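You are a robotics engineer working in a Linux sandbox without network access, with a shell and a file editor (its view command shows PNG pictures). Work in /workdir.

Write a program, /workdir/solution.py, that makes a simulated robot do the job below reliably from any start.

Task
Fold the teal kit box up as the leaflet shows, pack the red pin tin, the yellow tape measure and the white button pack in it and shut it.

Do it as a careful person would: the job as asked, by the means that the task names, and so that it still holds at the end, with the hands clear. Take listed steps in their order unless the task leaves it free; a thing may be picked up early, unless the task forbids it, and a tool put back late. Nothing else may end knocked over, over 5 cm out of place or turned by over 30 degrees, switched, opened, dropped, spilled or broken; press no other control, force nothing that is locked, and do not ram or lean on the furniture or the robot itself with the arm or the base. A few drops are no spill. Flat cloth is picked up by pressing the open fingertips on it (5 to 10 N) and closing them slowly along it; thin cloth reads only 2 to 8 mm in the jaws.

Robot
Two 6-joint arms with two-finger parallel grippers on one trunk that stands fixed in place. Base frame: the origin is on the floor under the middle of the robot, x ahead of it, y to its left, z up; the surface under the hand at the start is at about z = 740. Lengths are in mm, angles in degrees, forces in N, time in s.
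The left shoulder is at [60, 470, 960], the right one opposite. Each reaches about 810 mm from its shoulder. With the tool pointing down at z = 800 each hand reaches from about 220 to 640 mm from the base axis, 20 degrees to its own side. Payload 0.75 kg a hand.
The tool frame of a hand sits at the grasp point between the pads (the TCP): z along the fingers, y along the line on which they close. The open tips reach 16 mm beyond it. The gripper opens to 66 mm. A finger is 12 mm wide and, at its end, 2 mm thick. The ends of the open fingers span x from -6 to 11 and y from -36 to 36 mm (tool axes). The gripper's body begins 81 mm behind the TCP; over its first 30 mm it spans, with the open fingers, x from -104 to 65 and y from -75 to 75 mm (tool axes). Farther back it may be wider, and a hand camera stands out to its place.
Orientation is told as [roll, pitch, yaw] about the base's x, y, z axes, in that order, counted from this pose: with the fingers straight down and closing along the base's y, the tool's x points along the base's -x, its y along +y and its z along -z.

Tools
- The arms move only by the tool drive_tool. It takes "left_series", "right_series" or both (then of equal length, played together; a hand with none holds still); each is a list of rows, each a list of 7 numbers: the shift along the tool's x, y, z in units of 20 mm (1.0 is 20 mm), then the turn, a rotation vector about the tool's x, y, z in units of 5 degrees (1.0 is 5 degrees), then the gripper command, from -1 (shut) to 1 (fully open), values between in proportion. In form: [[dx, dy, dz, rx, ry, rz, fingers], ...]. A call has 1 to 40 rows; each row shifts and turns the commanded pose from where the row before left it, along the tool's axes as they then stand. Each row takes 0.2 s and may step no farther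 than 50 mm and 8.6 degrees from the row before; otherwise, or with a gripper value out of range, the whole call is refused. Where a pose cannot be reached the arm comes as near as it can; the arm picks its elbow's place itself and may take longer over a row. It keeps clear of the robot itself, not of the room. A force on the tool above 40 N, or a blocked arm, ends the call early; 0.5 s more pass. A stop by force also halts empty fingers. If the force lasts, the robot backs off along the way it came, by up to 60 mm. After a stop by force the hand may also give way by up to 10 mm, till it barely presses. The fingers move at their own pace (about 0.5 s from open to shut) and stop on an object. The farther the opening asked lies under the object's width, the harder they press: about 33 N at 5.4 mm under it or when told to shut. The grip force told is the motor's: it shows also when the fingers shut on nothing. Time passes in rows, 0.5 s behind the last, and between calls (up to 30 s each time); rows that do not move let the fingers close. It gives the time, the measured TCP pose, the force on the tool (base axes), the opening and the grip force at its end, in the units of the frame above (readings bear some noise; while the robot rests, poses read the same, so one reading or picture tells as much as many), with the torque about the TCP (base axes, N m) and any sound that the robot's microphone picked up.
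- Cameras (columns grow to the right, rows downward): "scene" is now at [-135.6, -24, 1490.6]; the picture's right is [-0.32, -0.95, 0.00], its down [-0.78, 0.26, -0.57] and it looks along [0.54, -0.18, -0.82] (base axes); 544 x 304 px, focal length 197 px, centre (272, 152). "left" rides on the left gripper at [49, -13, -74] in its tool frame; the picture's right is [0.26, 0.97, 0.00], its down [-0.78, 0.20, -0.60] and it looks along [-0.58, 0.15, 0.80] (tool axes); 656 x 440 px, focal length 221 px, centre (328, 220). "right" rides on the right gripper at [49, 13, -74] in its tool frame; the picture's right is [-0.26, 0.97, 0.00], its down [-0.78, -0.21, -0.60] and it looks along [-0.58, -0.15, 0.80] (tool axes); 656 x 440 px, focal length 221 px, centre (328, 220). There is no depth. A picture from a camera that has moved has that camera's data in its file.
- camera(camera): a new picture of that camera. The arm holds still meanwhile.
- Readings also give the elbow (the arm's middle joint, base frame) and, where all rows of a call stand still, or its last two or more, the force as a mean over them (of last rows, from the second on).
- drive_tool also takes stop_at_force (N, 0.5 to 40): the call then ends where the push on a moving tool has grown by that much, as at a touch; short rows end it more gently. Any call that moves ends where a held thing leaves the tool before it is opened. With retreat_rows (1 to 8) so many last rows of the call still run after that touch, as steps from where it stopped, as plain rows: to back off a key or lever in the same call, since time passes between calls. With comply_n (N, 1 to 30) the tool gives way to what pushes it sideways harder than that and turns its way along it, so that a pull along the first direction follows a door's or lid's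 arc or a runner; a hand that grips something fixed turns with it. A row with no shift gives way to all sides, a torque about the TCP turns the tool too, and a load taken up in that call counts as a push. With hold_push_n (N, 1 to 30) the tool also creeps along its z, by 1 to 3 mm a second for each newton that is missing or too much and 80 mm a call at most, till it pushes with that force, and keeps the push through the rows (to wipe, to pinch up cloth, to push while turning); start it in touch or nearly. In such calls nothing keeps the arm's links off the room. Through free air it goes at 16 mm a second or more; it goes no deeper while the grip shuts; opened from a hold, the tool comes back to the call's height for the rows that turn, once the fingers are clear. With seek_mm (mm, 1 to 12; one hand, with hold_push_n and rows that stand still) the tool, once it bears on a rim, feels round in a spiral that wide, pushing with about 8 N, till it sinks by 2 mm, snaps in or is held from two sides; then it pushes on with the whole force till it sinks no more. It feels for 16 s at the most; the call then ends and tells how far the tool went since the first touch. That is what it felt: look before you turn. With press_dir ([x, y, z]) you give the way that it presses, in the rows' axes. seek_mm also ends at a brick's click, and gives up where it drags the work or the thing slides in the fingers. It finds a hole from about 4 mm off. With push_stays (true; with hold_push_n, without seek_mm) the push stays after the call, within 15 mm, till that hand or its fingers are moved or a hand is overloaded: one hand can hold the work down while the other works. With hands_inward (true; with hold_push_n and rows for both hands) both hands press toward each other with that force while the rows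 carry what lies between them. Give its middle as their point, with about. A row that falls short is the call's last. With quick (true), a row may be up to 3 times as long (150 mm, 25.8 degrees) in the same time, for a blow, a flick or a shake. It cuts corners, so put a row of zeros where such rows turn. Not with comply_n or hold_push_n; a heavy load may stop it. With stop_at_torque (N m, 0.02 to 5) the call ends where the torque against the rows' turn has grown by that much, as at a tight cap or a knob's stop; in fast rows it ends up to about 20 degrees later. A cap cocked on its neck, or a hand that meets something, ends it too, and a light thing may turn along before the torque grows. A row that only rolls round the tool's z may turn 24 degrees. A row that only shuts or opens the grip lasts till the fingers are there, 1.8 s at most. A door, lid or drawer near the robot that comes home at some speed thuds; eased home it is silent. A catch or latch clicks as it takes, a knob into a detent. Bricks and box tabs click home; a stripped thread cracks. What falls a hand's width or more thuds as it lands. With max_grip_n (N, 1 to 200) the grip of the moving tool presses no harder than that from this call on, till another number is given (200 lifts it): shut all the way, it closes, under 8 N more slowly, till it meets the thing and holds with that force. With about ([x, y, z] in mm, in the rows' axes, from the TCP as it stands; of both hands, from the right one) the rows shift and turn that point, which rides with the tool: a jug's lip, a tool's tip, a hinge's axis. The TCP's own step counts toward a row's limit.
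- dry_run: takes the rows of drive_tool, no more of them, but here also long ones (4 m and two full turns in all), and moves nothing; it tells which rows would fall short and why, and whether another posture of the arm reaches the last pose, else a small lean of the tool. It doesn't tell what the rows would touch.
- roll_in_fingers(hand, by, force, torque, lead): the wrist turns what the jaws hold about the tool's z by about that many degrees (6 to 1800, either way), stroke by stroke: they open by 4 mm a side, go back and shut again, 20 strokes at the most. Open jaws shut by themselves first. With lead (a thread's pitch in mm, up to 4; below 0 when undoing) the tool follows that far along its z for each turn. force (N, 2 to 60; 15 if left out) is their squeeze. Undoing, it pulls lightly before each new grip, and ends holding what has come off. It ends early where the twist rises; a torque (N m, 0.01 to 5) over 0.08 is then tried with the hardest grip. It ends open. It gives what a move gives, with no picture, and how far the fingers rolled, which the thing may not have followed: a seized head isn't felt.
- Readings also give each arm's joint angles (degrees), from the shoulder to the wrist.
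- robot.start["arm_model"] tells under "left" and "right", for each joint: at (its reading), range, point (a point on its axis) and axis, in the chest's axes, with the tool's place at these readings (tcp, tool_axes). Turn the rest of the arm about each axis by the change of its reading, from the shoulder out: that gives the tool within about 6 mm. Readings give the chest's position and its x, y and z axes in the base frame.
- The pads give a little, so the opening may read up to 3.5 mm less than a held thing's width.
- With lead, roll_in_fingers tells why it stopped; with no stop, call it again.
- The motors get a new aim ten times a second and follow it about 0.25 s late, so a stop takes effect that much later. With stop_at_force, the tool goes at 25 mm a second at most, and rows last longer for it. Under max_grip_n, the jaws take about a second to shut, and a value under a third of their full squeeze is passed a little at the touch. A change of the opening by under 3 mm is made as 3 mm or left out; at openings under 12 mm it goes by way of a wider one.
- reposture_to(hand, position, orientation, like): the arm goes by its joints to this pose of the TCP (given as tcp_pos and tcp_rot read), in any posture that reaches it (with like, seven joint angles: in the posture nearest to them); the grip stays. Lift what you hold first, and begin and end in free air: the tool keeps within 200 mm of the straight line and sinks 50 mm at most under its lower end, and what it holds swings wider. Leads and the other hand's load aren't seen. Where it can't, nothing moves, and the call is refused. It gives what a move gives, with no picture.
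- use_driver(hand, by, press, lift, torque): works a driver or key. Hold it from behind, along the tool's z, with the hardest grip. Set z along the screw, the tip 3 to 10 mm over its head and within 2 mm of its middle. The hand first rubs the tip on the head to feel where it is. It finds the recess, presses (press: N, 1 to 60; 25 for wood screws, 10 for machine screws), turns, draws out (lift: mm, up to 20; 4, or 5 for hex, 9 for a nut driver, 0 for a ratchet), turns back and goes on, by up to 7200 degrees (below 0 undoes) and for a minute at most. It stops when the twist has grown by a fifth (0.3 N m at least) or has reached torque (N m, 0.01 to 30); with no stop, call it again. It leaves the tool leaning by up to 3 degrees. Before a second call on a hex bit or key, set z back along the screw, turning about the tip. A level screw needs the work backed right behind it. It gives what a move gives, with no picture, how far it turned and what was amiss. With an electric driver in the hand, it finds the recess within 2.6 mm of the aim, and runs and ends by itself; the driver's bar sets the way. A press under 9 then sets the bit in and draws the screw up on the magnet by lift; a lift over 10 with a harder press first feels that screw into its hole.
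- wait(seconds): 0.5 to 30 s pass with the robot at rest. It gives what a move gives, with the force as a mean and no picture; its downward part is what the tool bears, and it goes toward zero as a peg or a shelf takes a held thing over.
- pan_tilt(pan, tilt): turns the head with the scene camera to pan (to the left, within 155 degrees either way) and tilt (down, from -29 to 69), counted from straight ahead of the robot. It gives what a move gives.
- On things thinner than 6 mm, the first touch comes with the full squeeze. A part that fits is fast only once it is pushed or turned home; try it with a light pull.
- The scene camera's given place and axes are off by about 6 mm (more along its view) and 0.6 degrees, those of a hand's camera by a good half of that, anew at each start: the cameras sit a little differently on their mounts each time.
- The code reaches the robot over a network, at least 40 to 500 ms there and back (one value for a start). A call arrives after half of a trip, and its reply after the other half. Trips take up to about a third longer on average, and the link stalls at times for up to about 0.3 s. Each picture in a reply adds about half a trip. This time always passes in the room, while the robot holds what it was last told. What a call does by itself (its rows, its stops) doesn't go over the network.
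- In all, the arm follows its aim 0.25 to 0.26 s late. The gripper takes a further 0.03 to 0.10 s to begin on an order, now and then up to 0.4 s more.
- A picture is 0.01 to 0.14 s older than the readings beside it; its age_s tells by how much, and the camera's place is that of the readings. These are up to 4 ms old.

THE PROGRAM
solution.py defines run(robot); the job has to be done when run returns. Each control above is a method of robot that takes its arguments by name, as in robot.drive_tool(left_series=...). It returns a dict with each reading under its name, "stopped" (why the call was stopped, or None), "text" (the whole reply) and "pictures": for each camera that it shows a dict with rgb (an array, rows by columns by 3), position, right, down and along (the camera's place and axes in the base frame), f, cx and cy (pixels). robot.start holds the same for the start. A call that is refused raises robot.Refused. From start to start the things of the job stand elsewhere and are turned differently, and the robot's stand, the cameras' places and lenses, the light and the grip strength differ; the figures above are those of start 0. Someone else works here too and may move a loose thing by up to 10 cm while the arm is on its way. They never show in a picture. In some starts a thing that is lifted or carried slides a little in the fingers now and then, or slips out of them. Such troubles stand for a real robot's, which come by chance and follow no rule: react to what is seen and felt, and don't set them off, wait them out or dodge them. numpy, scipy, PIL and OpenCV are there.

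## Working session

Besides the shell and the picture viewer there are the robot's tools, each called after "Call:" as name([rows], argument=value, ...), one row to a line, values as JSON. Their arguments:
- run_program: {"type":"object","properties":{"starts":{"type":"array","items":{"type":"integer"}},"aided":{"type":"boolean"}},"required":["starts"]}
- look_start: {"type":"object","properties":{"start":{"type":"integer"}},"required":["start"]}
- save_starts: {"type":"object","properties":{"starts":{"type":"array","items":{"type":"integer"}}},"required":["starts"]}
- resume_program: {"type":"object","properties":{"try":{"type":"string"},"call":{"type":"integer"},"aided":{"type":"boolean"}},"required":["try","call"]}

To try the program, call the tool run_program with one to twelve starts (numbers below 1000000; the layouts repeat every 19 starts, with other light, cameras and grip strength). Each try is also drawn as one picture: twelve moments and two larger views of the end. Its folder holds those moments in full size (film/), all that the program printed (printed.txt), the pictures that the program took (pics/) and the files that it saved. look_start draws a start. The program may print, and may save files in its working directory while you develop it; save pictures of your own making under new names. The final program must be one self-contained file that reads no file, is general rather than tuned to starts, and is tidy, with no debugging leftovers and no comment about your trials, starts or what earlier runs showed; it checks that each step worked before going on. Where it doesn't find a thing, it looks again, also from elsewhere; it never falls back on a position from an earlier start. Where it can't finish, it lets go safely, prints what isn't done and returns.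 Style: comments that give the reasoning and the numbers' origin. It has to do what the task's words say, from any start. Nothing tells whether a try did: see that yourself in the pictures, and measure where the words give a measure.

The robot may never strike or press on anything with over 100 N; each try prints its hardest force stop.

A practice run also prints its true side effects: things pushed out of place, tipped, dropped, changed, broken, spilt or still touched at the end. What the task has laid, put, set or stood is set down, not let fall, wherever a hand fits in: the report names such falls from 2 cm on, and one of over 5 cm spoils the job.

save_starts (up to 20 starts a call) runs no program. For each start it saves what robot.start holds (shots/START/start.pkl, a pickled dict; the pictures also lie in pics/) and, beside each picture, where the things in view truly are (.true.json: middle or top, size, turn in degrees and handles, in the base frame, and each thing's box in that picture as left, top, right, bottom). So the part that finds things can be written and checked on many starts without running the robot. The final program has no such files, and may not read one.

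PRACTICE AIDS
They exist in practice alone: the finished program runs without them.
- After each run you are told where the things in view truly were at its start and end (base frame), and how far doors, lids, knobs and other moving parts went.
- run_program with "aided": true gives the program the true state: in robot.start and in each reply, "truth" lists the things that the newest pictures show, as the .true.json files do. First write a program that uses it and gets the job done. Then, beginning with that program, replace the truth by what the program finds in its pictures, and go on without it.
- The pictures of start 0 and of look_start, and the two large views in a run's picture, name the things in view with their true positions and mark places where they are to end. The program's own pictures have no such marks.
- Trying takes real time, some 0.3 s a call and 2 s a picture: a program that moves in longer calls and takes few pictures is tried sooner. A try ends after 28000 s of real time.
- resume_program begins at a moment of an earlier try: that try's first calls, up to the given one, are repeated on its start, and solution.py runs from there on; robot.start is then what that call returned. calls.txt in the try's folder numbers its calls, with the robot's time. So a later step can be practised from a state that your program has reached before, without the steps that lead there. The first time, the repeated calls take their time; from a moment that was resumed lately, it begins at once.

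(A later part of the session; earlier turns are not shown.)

```bash
cd /workdir/dev; cat src/g_tray.py
```

```text
# ---------------------------------------------------------------------------------------------
# The ears and the front wall: one hand holds the floor down while the other folds.
# ---------------------------------------------------------------------------------------------
EARS = ('far back ear', 'near back ear', 'far front ear', 'near front ear')
# An ear that was bent so far rests at about 77 degrees, and the wall pushes it the rest of the way.
EAR_BEND = 143.0
# The slope of the hand that goes under the front flap; at a lesser one its rail would meet the things on the board.
WEDGE = 52.0


def holding(box, hand, v, elevation, push, spin=0):
    """A hand that comes along the blank from its own side and presses on the middle line of the floor."""
    return touching(box.at(0, v, CARD), aim(box['yaw'] - 90 * SIDE[hand], elevation, spin), box.R @ push)


def ear_hands(name):
    """The hand that pushes an ear, and the one that holds the floor."""
    return HANDS if 'back' in name else HANDS[::-1]


def ear_poses(box, name, angles, elevation):
    """The open hand straddles an ear's end, and the tip of its outer finger takes the ear round. It pushes
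    low down and far out: a push at the rim would fold the side, on which the ear hangs, instead."""
    panel, lever, poses = PANELS[name], 47.0, []
    s, t = np.sign(panel.outline[0])
    for angle in angles:
        bent = box.but({name: angle, panel.parent: np.interp(angle, [30, 90], [box[panel.parent], 87])})
        R = aim(box['yaw'] - 90 * t + s * t * np.interp(angle, [60, 135], [0, 35]), elevation)
        finger, upper = R[:, 1] * np.sign(R[:, 1] @ box.R[:, 0] * s), R[:, 0] * np.sign(R[2, 0])
        tip = bent.at(s * np.interp(angle, [0, 60, 140], [107, 113, 102]), t * (EAR_CREASE + lever), 0, name) - 4.7 * upper
        opening = np.interp(angle, [15, 90], [40, 16])
        push = bent.inward(name) * crease_moment(name, box[name], angle) / lever - Z * np.interp(angle, [60, 100], [0, 2])
        poses.append(Pose(tip - finger * opening / 2, R, opening, push))
    return poses


def ear_step(name):
    def step(box):
        pusher, holder = ear_hands(name)
        # Planned for upright sides, also while they still lie flat.
        box = box.but({side: max(box[side], 80) for side in ('far', 'near')})
        points = raised(box, [name, PANELS[name].parent])
        for elevation in (55, 63):
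            poses = ear_poses(box, name, (min(box[name], 60) - 15, 60, 100, EAR_BEND), elevation)
            for steep in (50, 62):
                hold = holding(box, holder, 45 * SIDE[holder], steep, -17 * Z)
                yield Way((elevation, hold), {pusher: [poses[0].free(65), *poses], holder: [hold.free(70), hold]},
                          min(clearance(poses, points), clearance([hold], raised(box))) + 6)
    return step


def front_angle(box):
    return box['front'] + box['top'] + box['inner']


def on_flap(box, elevation, finger, tip, opening, push, moment=0.0):
    """The right hand comes along the blank and closes in its direction. The tip of its upper finger (1) or
    of its lower one (-1) is at a point."""
    R = aim(box['yaw'] + 90, elevation, -90)
    half = R[:, 1] * np.sign(R[:, 1] @ box.R[:, 1]) * finger * opening / 2
    return Pose(tip - half, R, opening, push, np.cross(half, push) + moment * box.R @ PANELS['top'].axis)


def beyond(box, table):
    """The rows of a table of (front, top, inner, ...) that the flap has not reached yet, each with the box bent so."""
    rows = [row for row in table if sum(row[:3]) > front_angle(box) + 2] or table[-1:]
    return [(box.but({name: max(angle, box[name]) for name, angle in zip(('front', 'top', 'inner'), row)}), *row[3:]) for row in rows]


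def prying_poses(box, force):
    """The lower finger scrapes along the table to the rim of the flat flap and bears on it endwise, so hard
    that friction lifts the rim as the hand rises. One of the creases then gives, and the rim stays off the table."""
    poses = [on_flap(box, 80, -1, bent.at(0, INNER_END, 0.3, 'inner'), 40, bent.frame('inner')[1] @ vec(0, share * force, up))
             for bent, share, up in [(box, 1, -4)] + beyond(box, [
                 (1, 1, 1, 1, 0), (2.5, 3, 2.5, 1, 1.5), (4, 6, 5, 1, 2), (5, 10, 9, 1, 2.7), (6, 15, 13, 1, 3.5), (7, 22, 16, 0.8, 3)])]
    return [poses[0].free().shifted(-5 * box.R[:, 1]), *poses]


def wedging_poses(box):
    """The lower finger goes under the raised rim like a wedge, lifts the flap, and slides down it to the front wall."""
    poses = []
    for front, depth, push in ((0, 6, (3, -2)), (7, 8, (3.5, 1.5)), (18, 14, (3, 1.5)), (30, 22, (3, 1))):
        bent = box.but(front=box['front'] + front, top=box['top'] + min(front, 7), inner=box['inner'] + min(front, 6))
        if not poses or bent['front'] < WEDGE - 8:
            rim, slope = bent.at(0, INNER_END, 0, 'inner'), max(front_angle(bent), WEDGE)
            tip = rim + box.R @ vec(0, cos(slope), -sin(slope)) * min(depth, (rim[2] - TABLE - 1.4) / sin(WEDGE))
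            poses.append(on_flap(box, WEDGE, -1, tip, 44, box.R @ vec(0, *push)))
    bent = box.but(front=WEDGE)
    poses += [on_flap(box, WEDGE, -1, bent.at(0, v, 0, panel), 44, bent.frame('front')[1] @ vec(0, 1.5, 3))
              for v, panel in ((INNER_CREASE - 8, 'inner'), (TOP_CREASE + 4, 'front'))]
    return [poses[0].free().shifted(-8 * box.R[:, 1]), *poses]


def clamping_pose(box, front, elevation, push, moment):
    """The shut fingers hold the flap up to the first crease of the top and a little beyond it."""
    bend = min(elevation - front, 90)
    bent = box.but(front=front, top=elevation - front)
    tips = bent.at(0, TOP_CREASE + 4 * cos(bend) - CARD / 2 * sin(bend), CARD / 2 + sin(bend), 'top')
    return on_flap(box, elevation, 0, tips, 0, push * bent.inward('front'), moment)


def creasing_poses(box, steepest):
    """The hand turns up and takes the front wall down onto the table, which bends the one crease that it does not clamp."""
    return [clamping_pose(box, front, WEDGE + share * (steepest - WEDGE), push, moment) for front, share, push, moment in (
        (WEDGE, 0, 3, 0), (44, 0.2, -4, 300), (34, 0.4, -5.5, 330), (23, 0.6, -7, 330), (12, 0.8, -8, 330), (0, 1, -12, 330))]


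def rolling_poses(box):
    """The upper fingertip takes the inner wall over and down, close to the creases, and at last drags it downward,
    which keeps the top square. The lower finger lies against the front wall, which must not lean in."""
    V, poses = box.R[:, 1], []
    for bent, radius, elevation, push in [(box, 22, 45, (0, 0))] + beyond(box, VARIANT['roll']):
        elevation = max(elevation, front_angle(bent) - 175)
        tip, wall = bent.at(0, INNER_CREASE - radius, 0, 'inner'), bent.inward('front')
        opening = (tip - bent.at(0, -HALF_DEPTH, 0, 'front')) @ wall / ((sin(elevation) * V + cos(elevation) * Z) @ wall)
        poses.append(on_flap(box, elevation, 1, tip, max(opening, 9), box.R @ vec(0, *push)))
    poses[0] = poses[0].but(opening=poses[1].opening).shifted(-6 * box.inward('inner'))
    return [poses[0].shifted(-30 * poses[0].R[:, 2]), *poses]


def front_stage(box):
    if box['top'] > 34 or front_angle(box) > 100:
        return 'roll'
    return 'crease' if box.at(0, INNER_END, 0, 'inner')[2] > TABLE + 4 else 'pry'


def front_view(box):
    """Where the right hand waits and looks while it works on the front."""
    return Pose(box.at(0, -165, 115), aim(box['yaw'] + 90, 62, -90), FULL_OPENING)


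def front_step(box):
    box = box.but({side: max(box[side], 80) for side in ('far', 'near')}).but({ear: max(box[ear], 75) for ear in EARS})
    # The holder leans toward the front, against the push that the other hand gives.
    hold = holding(box, 'left', 40, 48, vec(0, -3, -21))
    rolling = rolling_poses(box.but(front=24, top=50, inner=10))
    for steepest in (108, 100):
        early = [prying_poses(box, 13)[1], wedging_poses(box)[0], creasing_poses(box, steepest)[-1], clamping_pose(box, 55, steepest, 3, 0)]
        keys = [front_view(box), *early * (front_stage(box) != 'roll'), rolling[0], rolling[-7], rolling[-1]]
        yield Way((steepest, hold), {'left': [hold.free(70), hold], 'right': keys}, clearance([hold], raised(box)) + 6)


class Tray(Folder):
    def push_ear(self, name, elevation, hold):
        body, box, (pusher, holder) = self.body, self.box, ear_hands(name)
        poses = ear_poses(box, name, np.linspace(box[name] - 15, EAR_BEND, 25), elevation)
        self.press(holder, hold.placed(box.placing))
        body.fly(pusher, poses[0], step=12, within=2)
        body.follow(pusher, poses[1:], every=4, limit=(12, 10))
        # The way back stays low, so that the finger does not lift the ear and tip the side.
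        low = self.arms[pusher].goal.p[2]
        back = [pose.free(low - pose.p[2]) for pose in ear_poses(box, name, np.linspace(EAR_BEND, 50, 6), elevation)]
        body.move(pusher, *back, back[-1].free(30), step=10)
        body.fly(pusher, back[-1].free(85))
        self.let_go(holder)
        self.box = box.but({name: set_after(EAR_BEND)})
        self.observe(pusher, holder)

    def fold_ear(self, name, later):
        for _ in range(4):
            if self.box[name] > 60:
                return
            self.push_ear(name, *self.get_ready(ear_step(name), later))
        if self.box[name] < 50:
            raise Failed(f'the {name} does not stay folded')

    def pry_front(self, force):
        body, poses = self.body, prying_poses(self.box, force)
        body.fly('right', poses[0].free(10), within=1.5)
        body.move('right', poses[0], poses[0].but(push=-4 * Z), poses[1].but(push=3 * self.box.R[:, 1] - 4 * Z), poses[1], step=3)
        body.move('right', *poses[2:], step=5)
        body.move('right', poses[-1].free(), poses[-1].free(15).shifted(-15 * self.box.R[:, 1]), step=8)
        self.box = self.box.but(top=self.box['top'] + 7, inner=self.box['inner'] + 7)

    def crease_top(self, steepest):
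        body, box = self.body, self.box
        wedging, creasing = wedging_poses(box), creasing_poses(box, steepest)
        body.fly('right', wedging[0].free(40).shifted(-10 * box.R[:, 1]), wedging[0].free(8), step=14, within=2)
        body.move('right', wedging[0].but(push=-3 * Z), wedging[1], step=3)
        body.follow('right', wedging[2:] + wedging[-1:], every=2, limit=(8, 6))
        body.follow('right', [creasing[0].but(opening=13)] * 2, limit=(8, 6), max_grip_n=200)
        body.play({'right': [creasing[0].shifted(self.arms['right'].ahead)] * 3})
        body.follow('right', creasing[1:], every=VARIANT['every'], limit=(8, 6), step=8)
        body.move('right', clamping_pose(box, 0, steepest, -3, 100), max_grip_n=10)
        body.move('right', *[clamping_pose(box, front, steepest, 3.5, 0) for front in (18, 36, 55)], step=8)
        loose = clamping_pose(box, 40, steepest - 12, 0, 0).but(opening=50)
        body.move('right', loose, loose.shifted(-70 * loose.R[:, 2]), step=12)
        self.box = box.but(front=24, top=50, inner=10)

    def roll_front(self):
        body, arm, poses = self.body, self.arms['right'], rolling_poses(self.box)
        body.fly('right', poses[0].shifted(-30 * poses[0].R[:, 2]), poses[0], poses[1], step=14, within=1.5)
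        body.heard = ''
        if body.follow('right', poses[2:], limit=VARIANT['limit'], step=5, max_grip_n=VARIANT['grip']):
            pinch = poses[-1].but(opening=0)
            for down, squeeze in VARIANT['pinch']:
                if 'click' not in body.heard:
                    body.follow('right', [pinch.but(push=pinch.push * [1, 1, 0] - down * Z)], limit=(10, 3), max_grip_n=squeeze)
        loose = arm.pose.but(opening=24)
        body.move('right', loose, loose.but(opening=50), step=6)
        body.move('right', loose.but(opening=60).free(55), step=10)
        self.box = self.box.but(front=90, top=90, inner=90) if 'click' in body.heard else self.box.but(front=50, top=45, inner=45)

    def lock_front(self):
        steepest, hold = self.get_ready(front_step)
        self.press('left', hold.placed(self.box.placing))
        tries = []
        while front_angle(self.box) < 250:
            stage = front_stage(self.box)
            if tries.count(stage) > VARIANT['tries']:
                raise Failed('the front wall does not lock')
            if stage == 'pry':
                self.pry_front(13 + 2 * tries.count(stage))
            elif stage == 'crease':
                self.crease_top(steepest)
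            else:
                self.roll_front()
            tries.append(stage)
            self.body.fly('right', front_view(self.box))
            self.observe(*HANDS)
        self.let_go('left')
```

Call:
resume_program(try="032_start16", call=316, aided=true)

```text
start 16: the program ran to its end; ended at 725 s after 94 calls; force stops 2, the hardest at 40 N; side effects: kit box is still touched; picture: runs/039_start16/film.png
truly, at the start (base frame, mm): teal kit box middle [385.0, 117.0, 741.0], turned -4.0 degrees; red pin tin middle [295.0, -157.0, 759.0], turned -118.0 degrees; teal kit box inside top [385.0, 119.0, 743.0], turned -4.0 degrees; yellow tape measure middle [372.0, -203.0, 758.0], turned -141.0 degrees; white button pack middle [449.0, -249.0, 759.0], turned -125.0 degrees; teal kit box left side middle [270.0, 126.0, 741.0], turned to 0.0 degrees (shut 90.0, open 0.0); teal kit box left front ear middle [263.0, 24.0, 741.0], turned to -0.0 degrees (shut 90.0, open 0.0); teal kit box left back ear middle [278.0, 227.0, 741.0], turned to 0.0 degrees (shut 90.0, open 0.0); teal kit box front wall middle [377.0, 15.0, 741.0], turned to -0.0 degrees (shut 90.0, open 0.0); notions board middle [372.0, -203.0, 744.0], turned -121.0 degrees; teal kit box inner wall middle [373.0, -42.0, 741.0], turned to -0.0 degrees (shut 90.0, open 0.0); teal kit box wall top middle [375.0, -14.0, 741.0], turned to -0.0 degrees (shut 90.0, open 0.0); teal kit box back wall middle [393.0, 219.0, 741.0], turned to -0.0 degrees (shut 90.0, open 0.0); teal kit box left lid wing middle [296.0, 327.0, 741.0], turned to 0.0 degrees (shut 90.0, open 0.0); teal kit box right side middle [499.0, 108.0, 741.0], turned to 0.0 degrees (shut 90.0, open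 0.0); teal kit box lid middle [400.0, 316.0, 741.0], turned to 0.0 degrees (shut 90.0, open 0.0)
truly, at the end (base frame, mm): teal kit box middle [361.0, 120.0, 742.0], turned 14.0 degrees; red pin tin middle [295.0, -157.0, 759.0], turned -118.0 degrees; teal kit box inside top [361.0, 122.0, 743.0], turned 14.0 degrees; yellow tape measure middle [372.0, -203.0, 758.0], turned -141.0 degrees; white button pack middle [449.0, -249.0, 759.0], turned -125.0 degrees; teal kit box left side middle [272.0, 98.0, 767.0], turned to 82.5 degrees (shut 90.0, open 0.0); teal kit box left back ear middle [279.0, 181.0, 770.0], turned to 77.3 degrees (shut 90.0, open 0.0); teal kit box back wall middle [336.0, 220.0, 741.0], turned to -0.0 degrees (shut 90.0, open 0.0); teal kit box right side middle [451.0, 143.0, 767.0], turned to 82.8 degrees (shut 90.0, open 0.0); teal kit box right back ear middle [404.0, 216.0, 770.0], turned to 72.9 degrees (shut 90.0, open 0.0); teal kit box front wall middle [384.0, 31.0, 762.0], turned to 52.2 degrees (shut 90.0, open 0.0); teal kit box left front ear middle [319.0, 30.0, 771.0], turned to 81.7 degrees (shut 90.0, open 0.0); teal kit box right front ear middle [442.0, 61.0, 770.0], turned to 81.9 degrees (shut 90.0, open 0.0); teal kit box inner wall middle [385.0, 26.0, 808.0], turned to 69.6 degrees (shut 90.0, open 0.0); teal kit box wall top middle [388.0, 14.0, 785.0], turned to 3.3 degrees (shut 90.0, open 0.0); notions board middle [372.0, -203.0, 744.0], turned -121.0 degrees
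truly, parts that move: teal kit box left side turns from 90 (shut) to 0 (open) degrees: 0 at the start, 0 to 92.1 on the way, 82.5 at the end; teal kit box left front ear turns from 90 (shut) to 0 (open) degrees: -0 at the start, -0 to 121 on the way, 81.7 at the end; teal kit box left back ear turns from 90 (shut) to 0 (open) degrees: 0 at the start, 0 to 77.5 on the way, 77.3 at the end; teal kit box front wall turns from 90 (shut) to 0 (open) degrees: -0 at the start, -0 to 91.6 on the way, 52.2 at the end; teal kit box inner wall turns from 90 (shut) to 0 (open) degrees: -0 at the start, -0 to 124.4 on the way, 69.6 at the end; teal kit box wall top turns from 90 (shut) to 0 (open) degrees: -0 at the start, -0.3 to 14.7 on the way, 3.3 at the end; teal kit box back wall turns from 90 (shut) to 0 (open) degrees: -0 at the start, -0 to 0.1 on the way, -0 at the end; teal kit box left lid wing turns from 90 (shut) to 0 (open) degrees: 0 at the start, 0 to 0.1 on the way, 0.1 at the end
failed in lock_front Failed('the front wall does not lock')
x=361 y=120 yaw=14 N=82.5 Nf=81.7 Nb=77.3 fr=52.2 in=69.6 to=3.3 F=82.8 Fb=72.9 Ff=81.9
```

```bash
cd /workdir/dev; ./lg 039 190 | sed -n '/>pry/,$p' | head -150
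```

```text
>pry_front 13
 342 pry_front r [-6 -168 12] e[-5.8 0.4 -1.5] F[-5 -4 3] o40 g0 | 
 343 pry_front r [0 -167 14] e[-0.3 0.7 0.] F[-6 -3 1] o40 g0 | 
 344 pry_front r [3 -163 5] e[2.6 0.3 1.5] F[-1 -21 6] o43 g10 | 
 345 pry_front r [-24 -107 57] e[-23.6 41.2 9.1] F[-5 -3 1] o40 g0 | in=26.2
 346 pry_front r [4 -163 62] e[4. 0.9 -0.8] F[8 6 -4] o40 g0 | 
 347 lock_front r [5 -165 117] e[4.9 0.4 2.] F[8 4 -2] o66 g0 | 
 -> 350 x=363 y=85 yaw=13 N=77.9 Nf=79.6 Nb=77.5 in=26.2 F=79.1 Fb=73.1 Ff=74.2
>crease_top 100
 351 crease_top r [-3 -164 38] e[-2.6 0.9 -0.9] F[-4 -3 4] o44 g0 | 
 352 crease_top r [0 -163 39] e[-0.3 2.3 0.] F[-6 -3 3] o44 g0 | 
 353 crease_top r [0 -164 38] e[-0.1 1.7 -0.5] F[7 3 -4] o44 g0 | 
 354 crease_top r [-6 -153 28] e[-5.9 4.4 -2.5] F[-7 -3 2] o44 g1 | to=1.1
 355 crease_top r [-4 -129 63] e[-4.5 4.1 0.5] F[0 -3 -4] o44 g2 | fr=14.3 in=45 to=9
 356 crease_top r [4 -99 71] e[4.2 -1.2 3.3] F[-7 -7 2] o44 g1 | fr=18.9 in=81.1 to=14.7
 357 crease_top r [4 -89 55] e[3.9 0.2 3.3] F[-4 -6 5] o44 g0 | fr=10.8 in=113.8
 358 crease_top r [2 -103 43] e[2.3 2.8 4.3] F[4 0 4] o13 g0 | fr=1.5 in=118.2 to=11.6
 359 crease_top r [0 -104 39] e[-0.4 1.2 0.3] F[5 0 2] o13 g0 | fr=0.5 in=120.9
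 360 crease_top r [-1 -104 40] e[-0.8 2. 1.3] F[3 1 2] o0 g31 | y=84 in=124.4 to=8.3
 361 crease_top r [-1 -134 19] e[-0.8 -22.2 -15.1] F[-4 -5 4] o0 g26 | fr=2 in=99.5 to=5.2
 362 crease_top r [3 -136 17] e[2.6 -18.6 -10.6] F[-7 -8 2] o0 g25 | fr=3.6 in=89.1
 363 crease_top r [2 -138 12] e[2.4 -15.8 -8.3] F[-7 -5 3] o0 g26 | fr=5.4 in=94.3
 364 crease_top r [1 -138 5] e[1.4 -12.5 -7.8] F[-6 -7 4] o0 g26 | fr=4.1 in=106.8 to=6.4
 365 crease_top r [1 -139 0] e[1.1 -12.4 -2.3] F[-11 -15 16] o0 g26 | fr=-0 in=120.9
 366 crease_top r [1 -139 1] e[0.4 -4.3 3.8] F[4 2 4] o0 g26 | to=5.4
 367 crease_top r [5 -110 49] e[3.8 3.3 13.6] F[-10 -14 6] o0 g26 | x=364 y=85 fr=57.3 in=78.6 F=75.8 Ff=78.9
 368 crease_top r [2 -121 99] e[1.1 4.3 2.7] F[1 1 -4] o50 g0 | N=76.9 fr=42 in=68.8 to=3.3 Ff=74.3
 369 lock_front r [1 -168 115] e[1.3 -2.5 -0.3] F[7 4 -2] o66 g0 | 
 -> 372 x=364 y=85 yaw=13 N=76.9 Nf=79.8 Nb=77.5 fr=42 in=68.8 to=3.3 F=76.5 Fb=73.1 Ff=74.3
>roll_front
 373 roll_front r [-2 -124 53] e[-1.8 0.6 -2.5] F[-5 -3 2] o27 g0 | 
 374 roll_front r [0 -123 56] e[-0.3 1.9 0.2] F[0 0 -4] o27 g0 | 
 375 roll_front r [0 -123 57] e[-0.2 2.1 1.2] F[8 4 -4] o27 g0 | 
 376 roll_front r [0 -125 56] e[-0.2 -0.5 0.3] F[2 1 -3] o27 g0 | 
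 377 roll_front r [1 -77 50] e[1.4 8.9 10.7] F[-4 -5 6] o26 g2 | N=81.4 Nf=106.3 fr=81.5 in=96 to=6.4 F=81.4 Ff=107.8
 378 roll_front r [1 -70 48] e[1.4 5. 12.] F[-3 -4 15] o27 g6 | N=84.9 Nf=116.4 fr=88.5 F=85.1 Ff=117.9
 379 roll_front r [2 -68 47] e[1.7 2.9 15.] F[-4 -6 20] o28 g8 | N=87.1 Nf=121 fr=91.5 in=94.6 to=7.6 F=87.4 Ff=122.6
 ! 380 ['stopped in row 2 (right hand): the held thing left the tool; the commanded pose is now the measured one']
 381 roll_front r [1 -67 49] e[3.8 12.2 23.3] F[-3 -2 14] o25 g6 | N=88.4 in=97.3 F=88.8
 382 roll_front r [2 -66 50] e[2.1 4. 19.2] F[-15 -15 30] o23 g10 | x=365 yaw=14 in=94.9 to=10.1
 383 roll_front r [2 -66 52] e[1.8 4.2 21.] F[-13 -14 30] o22 g8 | y=86 N=89.6 F=90.1
 384 roll_front r [2 -66 53] e[1.7 3.3 23.4] F[-10 -12 34] o21 g5 | Nf=119.9 to=11.2 Ff=121.4
 385 roll_front r [1 -66 53] e[1.4 3.6 26.3] F[-10 -15 33] o20 g4 | N=90.6 to=12.2 F=91.1
 ! 386 ['stopped in row 3 (right hand): the force on the tool passed its limit at 40 N (the readings are from after the stop); the commanded pose is now the measured one']
 386 roll_front r [1 -65 51] e[0. 0. 0.] F[5 5 0] o21 g4 | N=84.7 Nf=90.3 fr=90.5 in=108 to=7.9 F=88.4 Ff=90
 387 roll_front r [2 -65 52] e[1. -0. 0.2] F[6 5 -1] o50 g0 | y=87 Nf=89.1 fr=86.6 in=100.1 to=6.2 F=85.3
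 388 roll_front r [1 -66 110] e[0.4 -0.9 3.3] F[1 1 -3] o59 g0 | N=82.5 Nf=81.7 fr=52.2 in=69.6 to=2.9 F=82.8 Ff=81.9
 389 lock_front r [4 -168 122] e[3.5 -2.6 6.9] F[7 4 -2] o65 g0 | z=742
 -> 392 x=365 y=87 yaw=14 N=82.5 Nf=81.7 Nb=77.4 fr=52.2 in=69.5 to=2.9 F=82.8 Fb=73 Ff=81.8
>roll_front
 393 roll_front r [-3 -111 62] e[-3.1 2.6 0.2] F[-6 -2 4] o26 g0 | 
 394 roll_front r [0 -111 61] e[-0.1 2.1 -0.4] F[7 4 -4] o26 g0 | 
 395 roll_front r [0 -112 62] e[-0.2 1.7 0.1] F[6 4 -4] o26 g0 | 
 396 roll_front r [-1 -113 62] e[-0.7 0.2 0.6] F[4 2 -4] o26 g0 | z=741
 397 roll_front r [-2 -77 48] e[-1.9 8.7 8.8] F[-5 -5 7] o26 g1 | x=359 y=105 z=742 fr=54.7 in=103 to=6.9 F=81.8
 398 roll_front r [0 -67 48] e[-0.1 8.8 12.6] F[-6 -5 15] o27 g5 | x=360 y=108 z=741 Nf=94.5 fr=63.7 Ff=94.3
 399 roll_front r [0 -66 45] e[0.2 5.2 12.7] F[-5 -5 18] o27 g5 | N=91 Nf=98 fr=64.9 in=110.9 to=8.8 F=90.9 Ff=97.1
 400 roll_front r [0 -67 47] e[-0. 3.5 15.5] F[-8 -7 22] o25 g5 | z=742 Nf=93.2 Ff=91.6
 401 roll_front r [0 -66 48] e[0. 4.2 17.4] F[-11 -10 28] o23 g8 | z=741
 402 roll_front r [1 -65 50] e[0.9 4.8 19.4] F[-13 -11 30] o23 g13 | y=109 Nf=97.1 fr=65.9 in=114.1 to=5.4 Ff=94.6
 403 roll_front r [1 -63 52] e[0.7 6.1 22.5] F[-13 -15 33] o24 g14 | x=361 N=92.1 Nf=104.6 fr=68.8 in=113.1 to=6.5 F=91.9 Ff=102.6
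 ! 404 ['stopped in row 3 (right hand): the force on the tool passed its limit at 40 N (the readings are from after the stop); the commanded pose is now the measured one']
 404 roll_front r [1 -60 53] e[0. 0. 0.] F[7 6 3] o26 g0 | y=113 z=742 N=89.7 Nf=97.4 in=111.1 F=88.7 Ff=87.9
 405 roll_front r [4 -62 53] e[2.4 -1.8 0.3] F[5 5 2] o50 g0 | y=119 N=85.5 Nf=87 fr=71.4 in=106 F=85.5
 406 roll_front r [3 -65 101] e[2.2 -4.6 -6.4] F[2 1 -4] o58 g0 | y=120 N=82.5 Nf=81.7 fr=52.2 in=69.6 to=3.3 F=82.8 Ff=81.9
 407 lock_front r [3 -169 112] e[2.7 -4.3 -2.6] F[9 5 -3] o65 g0 | 
 -> 410 x=361 y=120 yaw=14 N=82.5 Nf=81.7 Nb=77.3 fr=52.2 in=69.6 to=3.3 F=82.8 Fb=72.9 Ff=81.9
Traceback (most recent call last):
 File "solution.py", line 1810, in stages
 getattr(job, name)(); save(job, name)
 ~~~~~~~~~~~~~~~~~~^^
 File "solution.py", line 1424, in lock_front
 raise Failed('the front wall does not lock')
solmod.Failed: the front wall does not lock

failed in lock_front Failed('the front wall does not lock')
x=361 y=120 yaw=14 N=82.5 Nf=81.7 Nb=77.3 fr=52.2 in=69.6 to=3.3 F=82.8 Fb=72.9 Ff=81.9
```

```bash
cd /workdir/dev; cat src/a_core.py src/c_motion.py
```

```text
import re

import cv2
import numpy as np
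from scipy.ndimage import map_coordinates
from scipy.optimize import least_squares
from scipy.spatial.transform import Rotation

X, Y, Z = np.eye(3)
HANDS = ('left', 'right')
TABLE = 740.0


class Failed(Exception):
    """A step did not work, even when tried again."""


def vec(*values):
    return np.array(values, float)


def unit(v):
    return np.asarray(v, float) / np.linalg.norm(v)


def rot(axis, degrees):
    """The matrix of a turn about a unit axis; for an array of angles, a stack of them."""
    x, y, z = axis
    angle = np.radians(degrees)[..., None, None]
    cross = np.array([[0, -z, y], [z, 0, -x], [-y, x, 0]])
    return np.eye(3) + np.sin(angle) * cross + (1 - np.cos(angle)) * (cross @ cross)


def sin(degrees):
    return np.sin(np.radians(degrees))


def cos(degrees):
    return np.cos(np.radians(degrees))


def angle_of(y, x):
    return np.degrees(np.arctan2(y, x))


def length(v):
    return np.linalg.norm(v, axis=-1)


def turn_by(rotvec):
    return Rotation.from_rotvec(np.radians(rotvec)).as_matrix()


def turn_of(R):
    return np.degrees(Rotation.from_matrix(R).as_rotvec())


def wrap(degrees):
    return (degrees + 180.0) % 360.0 - 180.0


# ---------------------------------------------------------------------------------------------
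# The arms. Link lengths and joint ranges are those of robot.start["arm_model"].
# ---------------------------------------------------------------------------------------------
UPPER_ARM = vec(59.55, 0, 300)
FOREARM = 300.0
WRIST_TO_TCP = 199.8
# The elbow is kept 9 degrees short of the stretched arm, which it makes at 11, and the wrist 8 degrees
# short of straight, where its two rolls would whirl round.
JOINT_RANGE = np.array([[-175, 175], [-104, 70], [20, 178], [-175, 175], [8, 126], [-175, 175]], float)
FLANGE = np.array([[0, 0, 1], [0, 1, 0], [-1, 0, 0]], float)
FINGERS_DOWN = np.diag([-1.0, 1.0, -1.0])
# The middle of the fingers' ends in the tool frame. All poses of the plan are poses of this point.
TIP = vec(4.3, 0, 16.3)
SIDE = {'left': 1, 'right': -1}


def shoulder(hand):
    return vec(60, 470 * SIDE[hand], 960)


def chain(hand, q):
    """The TCP's place and axes, and a point and the axis of each joint, at the joint angles q."""
    s, p = SIDE[hand], shoulder(hand)
    R = rot(Z, -s * q[..., 0]) @ rot(Y, q[..., 1])
    joints = [(p, -s * Z), (p, R[..., 1])]
    p, R = p + R @ UPPER_ARM, R @ rot(Y, q[..., 2] - 90)
    joints.append((p, R[..., 1]))
    p, R = p + FOREARM * R[..., 0], R @ rot(X, -s * q[..., 3])
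    joints += [(p, -s * R[..., 0]), (p, R[..., 1])]
    R = R @ rot(Y, q[..., 4]) @ rot(X, -s * q[..., 5])
    joints.append((p, -s * R[..., 0]))
    return p + WRIST_TO_TCP * R[..., 0], R @ FLANGE, joints


def joint_angles(hand, p, R):
    """The joint angles, elbow up and wrist bent forward, that put the TCP at a pose. For a pose that
    is too far the arm comes out stretched, which lies beyond the elbow's range."""
    s = SIDE[hand]
    w = p - WRIST_TO_TCP * R[..., 2] - shoulder(hand)
    a, b = length(UPPER_ARM), FOREARM
    d = np.clip(length(w), 20, a + b - 1e-6)
    heading, rise = angle_of(w[..., 1], w[..., 0]), angle_of(w[..., 2], length(w[..., :2]))
    upper = rise + np.degrees(np.arccos((a * a + d * d - b * b) / (2 * a * d)))
    fore = rise - np.degrees(np.arccos((b * b + d * d - a * a) / (2 * b * d)))
    lift = 90 - upper - angle_of(UPPER_ARM[0], UPPER_ARM[2])
    M = rot(Y, fore) @ rot(Z, -heading) @ R @ FLANGE.T
    roll, spin = angle_of(M[..., 1, 0], -M[..., 2, 0]), angle_of(M[..., 0, 1], M[..., 0, 2])
    bend = angle_of(length(M[..., 0, 1:]), M[..., 0, 0])
    return np.stack([-s * heading, lift, 90 - fore - lift, -s * roll, bend, -s * spin], axis=-1)


def read_pose(reply, hand):
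    R = Rotation.from_euler('xyz', reply[hand + '_tcp_rot'], degrees=True).as_matrix() @ FINGERS_DOWN
    return np.array(reply[hand + '_tcp_pos'], float), R


class Calibration:
    """What lies between an arm's readings and its true pose: the zeros of its six joints (degrees),
    a shift of its foot (mm), and the shift and turn of the camera on its mount."""
    SPREAD = np.r_[[2.5] * 6, [5.0] * 3, [3.0] * 3, [0.3] * 3]

    def __init__(self, hand, values=None):
        self.hand = hand
        self.values = np.zeros(15) if values is None else values

    def tip(self, q):
        p, R, _ = chain(self.hand, q + self.values[:6])
        return p + self.values[6:9] + R @ TIP, R

    def joints(self, p, R):
        return joint_angles(self.hand, p - R @ TIP - self.values[6:9], R) - self.values[:6]

    def mount(self):
        """The camera's place and its axes (right, down, along) in the tool frame, as the task gives them."""
        s = SIDE[self.hand]
        along = unit(vec(-0.575, 0.1525 * s, 0.8038))
        right = unit(np.cross(along, Z) * -1)
        axes = np.column_stack([-right, np.cross(along, -right), along])
        return vec(49, -13 * s, -73.8) + self.values[9:12], turn_by(self.values[12:]) @ axes

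    def camera(self, q):
        p, R = self.tip(q)
        place, axes = self.mount()
        return p + R @ (place - TIP), R @ axes


# ---------------------------------------------------------------------------------------------
# The box. Its frame has u across the blank, v from the front wall toward the lid, and its origin
# on the table under the middle of the floor. The outlines are measured on the flat blank (mm).
# ---------------------------------------------------------------------------------------------
CARD = 2.9
HALF_WIDTH, HALF_DEPTH, WALL = 89.0, 76.6, 51.0
EAR_CREASE, EAR_END = 73.3, 132.5
TOP_CREASE, INNER_CREASE, INNER_END = -127.7, -134.4, -182.7
LID_CREASE, TUCK_CREASE, TUCK_END = 127.6, 271.3, 315.4
WING_CREASE, WING_END = 84.5, 127.7


class Panel:
    """A stiff piece of the blank. It turns about a crease that runs through a point, and lies on
    the outward side of it; a positive angle lifts it off the table."""

    def __init__(self, name, parent, crease, outward, outline):
        self.name, self.parent = name, parent
        self.crease, self.outward = vec(*crease, CARD / 2), vec(*outward, 0)
        self.axis = np.cross(self.outward, Z)
        outline = np.array(outline, float)
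        area = np.sum(outline[:, 0] * np.roll(outline[:, 1], -1) - outline[:, 1] * np.roll(outline[:, 0], -1))
        self.outline = outline if area > 0 else outline[::-1]


def make_panels():
    def both(half):
        return half + [(-u, v) for u, v in half[::-1]]

    panels = [
        Panel('floor', None, (0, 0), (0, 0), both([(89.8, -HALF_DEPTH), (89.8, HALF_DEPTH)])),
        Panel('front', 'floor', (0, -HALF_DEPTH), (0, -1), both([(89.8, TOP_CREASE), (89.8, -HALF_DEPTH)])),
        Panel('top', 'front', (0, TOP_CREASE), (0, -1), both([(89.8, INNER_CREASE), (89.8, TOP_CREASE)])),
        Panel('inner', 'top', (0, INNER_CREASE), (0, -1), both([(83.2, INNER_END), (86.1, INNER_CREASE)])),
        Panel('back', 'floor', (0, HALF_DEPTH), (0, 1), both([(89.8, HALF_DEPTH), (89.8, LID_CREASE)])),
        Panel('lid', 'back', (0, LID_CREASE), (0, 1), both([(85, LID_CREASE), (85, TUCK_CREASE)])),
        Panel('tuck', 'lid', (0, TUCK_CREASE), (0, 1), both([(80.3, TUCK_CREASE), (68.2, TUCK_END)]))]
    for name, s in (('far', 1), ('near', -1)):
        panels.append(Panel(name, 'floor', (s * HALF_WIDTH, 0), (s, 0), [
            (s * u, v) for u, v in [(HALF_WIDTH, -74), (140, -74), (140, 74), (HALF_WIDTH, 74)]]))
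        for end, t in (('front', -1), ('back', 1)):
            panels.append(Panel(f'{name} {end} ear', name, (0, t * EAR_CREASE), (0, t), [
                (s * u, t * v) for u, v in [(91.7, EAR_CREASE), (138.1, EAR_CREASE), (138.1, 112.7),
                                            (128.1, EAR_END), (91.7, EAR_END)]]))
        panels.append(Panel(f'{name} wing', 'lid', (s * WING_CREASE, 0), (s, 0), [
            (s * u, v) for u, v in [(WING_CREASE, 135.2), (96.8, 138.9), (108.8, 150), (118.1, 164.4),
                                    (WING_END, 181.5), (WING_END, 248.8), (WING_CREASE, 265.9)]]))
    return {panel.name: panel for panel in panels}


PANELS = make_panels()


class Box:
    """Where the box lies (x, y, yaw) and how far each crease is folded (degrees), by name."""

    def __init__(self, state):
        self.state = {**{name: 0.0 for name in PANELS if name != 'floor'}, **state}
        self.R = rot(Z, self.state['yaw'])
        self.origin = vec(self.state['x'], self.state['y'], TABLE)
        self._frames = {'floor': (self.origin, self.R)}

    def __getitem__(self, name):
        return self.state[name]

    def but(self, changes=(), **more):
        return Box({**self.state, **dict(changes), **more})

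    @property
    def placing(self):
        return vec(self['x'], self['y'], self['yaw'])

    def placed(self, placing):
        return self.but(zip(('x', 'y', 'yaw'), placing))

    def frame(self, name):
        """The shift and turn that take a point of the flat blank to its place on this panel."""
        if name not in self._frames:
            panel = PANELS[name]
            p, R = self.frame(panel.parent)
            turned = R @ rot(panel.axis, self.state[name])
            self._frames[name] = (p + (R - turned) @ panel.crease, turned)
        return self._frames[name]

    def at(self, u, v, height=0.0, panel='floor'):
        p, R = self.frame(panel)
        return p + R @ vec(u, v, height)

    def inward(self, panel):
        """The direction in which a push on a panel's outer face folds it."""
        return self.frame(panel)[1][:, 2]

    def local(self, point):
        return (point - self.origin) @ self.R


# ---------------------------------------------------------------------------------------------
# Moving. Plans are made for the true fingertips; the calibration turns them into joint angles,
# and the command leads those by each joint's sag and friction.
# ---------------------------------------------------------------------------------------------
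FULL_OPENING = 66.0
# Motor torque for each degree that a joint is held off its command (N m).
JOINT_STIFFNESS = vec(1.2, 3.9, 3.3, 0.3, 1.8, 0.3)


class Pose:
    """Where the fingertips are to be: their middle, the tool's axes, their opening (mm), and the
    force (N) and moment (N mm) with which they are to bear on what they touch there."""

    def __init__(self, p, R, opening, push=(0, 0, 0), twist=(0, 0, 0)):
        self.p, self.R, self.opening = np.array(p, float), R, opening
        self.push, self.twist = np.array(push, float), np.array(twist, float)

    def but(self, **changes):
        return Pose(**{**vars(self), **changes})

    def shifted(self, by):
        return self.but(p=self.p + by)

    def free(self, above=0.0):
        return self.but(p=self.p + above * Z, push=0 * Z, twist=0 * Z)

    def placed(self, placing):
        """From the frame of a box to that of the room; for an array of placings, a stack of poses."""
        R = rot(Z, placing[..., 2])
        return Pose(R @ self.p + placing * [1, 1, 0], R @ self.R, self.opening, R @ self.push, R @ self.twist)

    def finger(self, direction):
        """The tip of the finger that lies toward a direction."""
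        return self.p + self.R[:, 1] * np.sign(self.R[:, 1] @ direction) * self.opening / 2

    def steps_to(self, other, step):
        """How many rows lead to another pose, at step mm a row (a degree counts as 4 mm)."""
        turn = length(turn_of(other.R @ self.R.T))
        return int(np.ceil(max(length(other.p - self.p), 4 * turn, abs(other.opening - self.opening) / 2,
                               length(other.push - self.push), 1e-6) / step))

    def toward(self, other, share):
        between = {key: value + (vars(other)[key] - value) * share for key, value in vars(self).items()}
        return Pose(**{**between, 'R': turn_by(turn_of(other.R @ self.R.T) * share) @ self.R})


def aim(heading, elevation, spin=0.0):
    """Tool axes for fingers that point toward a heading and so many degrees below the level. With no
    spin they close level and the hand camera is underneath; with 90 they close in an upright plane."""
    return rot(Z, heading) @ rot(Y, elevation - 90) @ rot(Z, spin) @ FINGERS_DOWN


def inside_range(q):
    """By how many degrees the joint that is nearest to an end of its range stays short of it."""
    return np.minimum(q - JOINT_RANGE[:, 0], JOINT_RANGE[:, 1] - q).min(-1)


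class Arm:
    def __init__(self, hand, reply):
        self.hand, self.cal = hand, Calibration(hand)
        # For each joint: its steady lag and its lag by friction (degrees), and how sure these are.
        self.lag = np.column_stack([np.zeros(6), [0.3, 0.65, 0.55, 0.1, 0.15, 0.4]])
        self.doubt = np.tile(np.diag([0.5, 0.2]) ** 2, (6, 1, 1))
        self.read(reply)
        self.restart(reply)

    def read(self, reply):
        self.q = joint_angles(self.hand, *read_pose(reply, self.hand))
        self.opening = reply[self.hand + '_opening']
        self.force = np.array(reply[self.hand + '_contact_force'])

    def restart(self, reply):
        """At the start and after a stop, the robot takes the measured pose as its command."""
        self.command = read_pose(reply, self.hand)
        self.goal, self.sense, self.ahead = self.pose, np.zeros(6), np.zeros(3)
        self.doubt[:, 0, 0] += 0.3 ** 2

    @property
    def pose(self):
        return Pose(*self.cal.tip(self.q), self.opening)

    def joints(self, pose):
        return self.cal.joints(pose.p, pose.R)

    def reaches(self, pose):
        return inside_range(self.joints(pose)) > 1

    def swing(self, start, end):
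        """Poses from one to another, on the way that turns each joint evenly."""
        first, last = self.joints(start), self.joints(end)
        count = max(start.steps_to(end, 30), int(np.abs(last - first).max() / 7) + 1)
        return [Pose(*self.cal.tip(first + (last - first) * t), start.opening + (end.opening - start.opening) * t)
                for t in np.linspace(0, 1, count + 1)]

    def give(self, q, pose):
        """How far the joints yield to the load on the fingertips."""
        p, R, joints = chain(self.hand, q)
        moments = [np.sum(axis * (np.cross(p + R @ TIP - point, pose.push) + pose.twist), -1) for point, axis in joints]
        return np.stack(moments, -1) / 1000 / JOINT_STIFFNESS

    def rows(self, path, quick=False):
        """The rows of drive_tool for a list of poses. Keeps track of the command that they leave."""
        rows, last = [], self.q
        for pose in path:
            q = self.joints(pose)
            if inside_range(q) < -8.5:
                raise Failed(f'the {self.hand} arm does not reach {np.round(pose.p)}')
            self.sense = np.clip(self.sense + (q - last) / 0.08, -1, 1)
            p, R, _ = chain(self.hand, q + self.lag[:, 0] + self.lag[:, 1] * self.sense + self.give(q, pose))
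            shift, turn = (p - self.command[0]) @ self.command[1], turn_of(self.command[1].T @ R)
            # A row may be 50 mm and 8.6 degrees long, a quick one thrice that; the next row makes up for the rest.
            share = min(1, (3 if quick else 1) / max(length(shift) / 49, length(turn) / 8.4, 0.1))
            self.command = (self.command[0] + self.command[1] @ shift * share, self.command[1] @ turn_by(turn * share))
            grip = np.clip(2 * pose.opening / FULL_OPENING - 1, -1, 1)
            rows.append([float(v) for v in (*(shift * share / 20), *(turn * share / 5), grip)])
            self.doubt[:, 0, 0] += 0.04 ** 2 * length(shift) / 10
            self.goal, last = pose, q
        return rows

    def learn(self, before):
        """After a move through free air, a Kalman filter takes the miss of each joint into its lags."""
        behind = joint_angles(self.hand, *self.command) - self.q
        # With the wrist nearly straight, its two rolls cannot be told apart.
        for j in range(6) if self.q[4] > 20 else (0, 1, 2):
            seen = vec(1, self.sense[j])
            surprise = behind[j] - seen @ self.lag[j]
            slid = (self.q[j] - before[j]) * self.sense[j] > 0.05
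            if abs(self.sense[j]) == 1 and (slid or surprise * self.sense[j] > 0):
                gain = self.doubt[j] @ seen / (seen @ self.doubt[j] @ seen + 0.1 ** 2)
                self.lag[j] += gain * surprise
                self.lag[j, 1] = np.clip(self.lag[j, 1], 0, 1.3)
                self.doubt[j] += np.diag([0.04, 0.015]) ** 2 - np.outer(gain, seen @ self.doubt[j])


class Body:
    """The robot: both arms and the cameras."""

    def __init__(self, robot):
        self.robot, self.reply = robot, robot.start
        self.arms = {hand: Arm(hand, robot.start) for hand in HANDS}
        self.scene_error = np.zeros(6)
        self.heard, self.looked = '', False

    def play(self, paths, free=False, **options):
        """Runs a list of poses, one for each row, on one or both hands. Tells whether it ran to its end."""
        count, first = max(map(len, paths.values())), 0
        paths = {hand: path + path[-1:] * (count - len(path)) for hand, path in paths.items()}
        while first < count:
            before = {hand: self.arms[hand].q for hand in paths}
            series = {hand + '_series': self.arms[hand].rows(path[first:first + 40], 'quick' in options)
                      for hand, path in paths.items()}
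            self.reply = self.robot.drive_tool(**series, **options)
            text = self.reply['text']
            self.heard, self.looked = self.heard + text, False
            for arm in self.arms.values():
                arm.read(self.reply)
            if self.reply['stopped'] or 'approached as far as' in text:
                for hand in paths:
                    self.arms[hand].restart(self.reply)
                # A flap that slides off a finger counts as a lost load; that is no reason to stop.
                lost = re.search(r'stopped in row (\d+).*left the tool', text)
                if not lost or free:
                    return False
                first += max(int(lost.group(1)) - 2, 1)
                continue
            for hand in paths if free else ():
                self.arms[hand].learn(before[hand])
            first += 40
        return True

    def path(self, hand, poses, step):
        path, last = [], self.arms[hand].goal
        for pose in poses:
            count = last.steps_to(pose, step)
            path += [last.toward(pose, (i + 1) / count) for i in range(count)]
            last = pose
        return path

    def move(self, hand, *poses, step=4.0, **options):
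        """Takes a hand through poses at step mm a row, where it may touch things."""
        return self.play({hand: self.path(hand, poses, step)}, **options)

    def follow(self, hand, poses, every=1, limit=(14, 10), step=6.0, **options):
        """Takes a hand through poses under load. The arm is soft, so after every few poses its command is
        set further ahead by a share of what it lacks, up to a limit (mm; sideways, and up or down)."""
        arm = self.arms[hand]
        for first in range(0, len(poses), every):
            some = poses[first:first + every]
            if not self.move(hand, *[pose.shifted(arm.ahead) for pose in some], step=step, **options):
                return False
            ahead = arm.ahead + 0.65 * (some[-1].p - arm.pose.p)
            arm.ahead = vec(*ahead[:2] * min(1, limit[0] / max(length(ahead[:2]), 1e-6)), np.clip(ahead[2], -limit[1], limit[1]))
        return True

    def fly(self, hand, *poses, step=20.0, within=None):
        """Takes a hand through poses in free air, and then closes in on the last to within so many mm."""
        arm, path = self.arms[hand], self.path(hand, poses, step)
        arm.ahead = np.zeros(3)
        done = self.play({hand: path + path[-1:]}, free=True)
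        for _ in range(4):
            if not done or within is None or length(arm.pose.p - poses[-1].p) < within:
                break
            done = self.play({hand: [poses[-1]] * 2}, free=True)
        return done

    def look(self, name):
        picture, self.looked = self.robot.camera(camera=name)['pictures'][name], True
        if name not in HANDS:
            return View(name, picture)
        return View(name, picture, self.arms[name].q, self.arms[name].opening)

    def camera(self, view):
        return self.arms[view.name].cal.camera(view.q) if view.name in HANDS else moved(view.given, self.scene_error)
```

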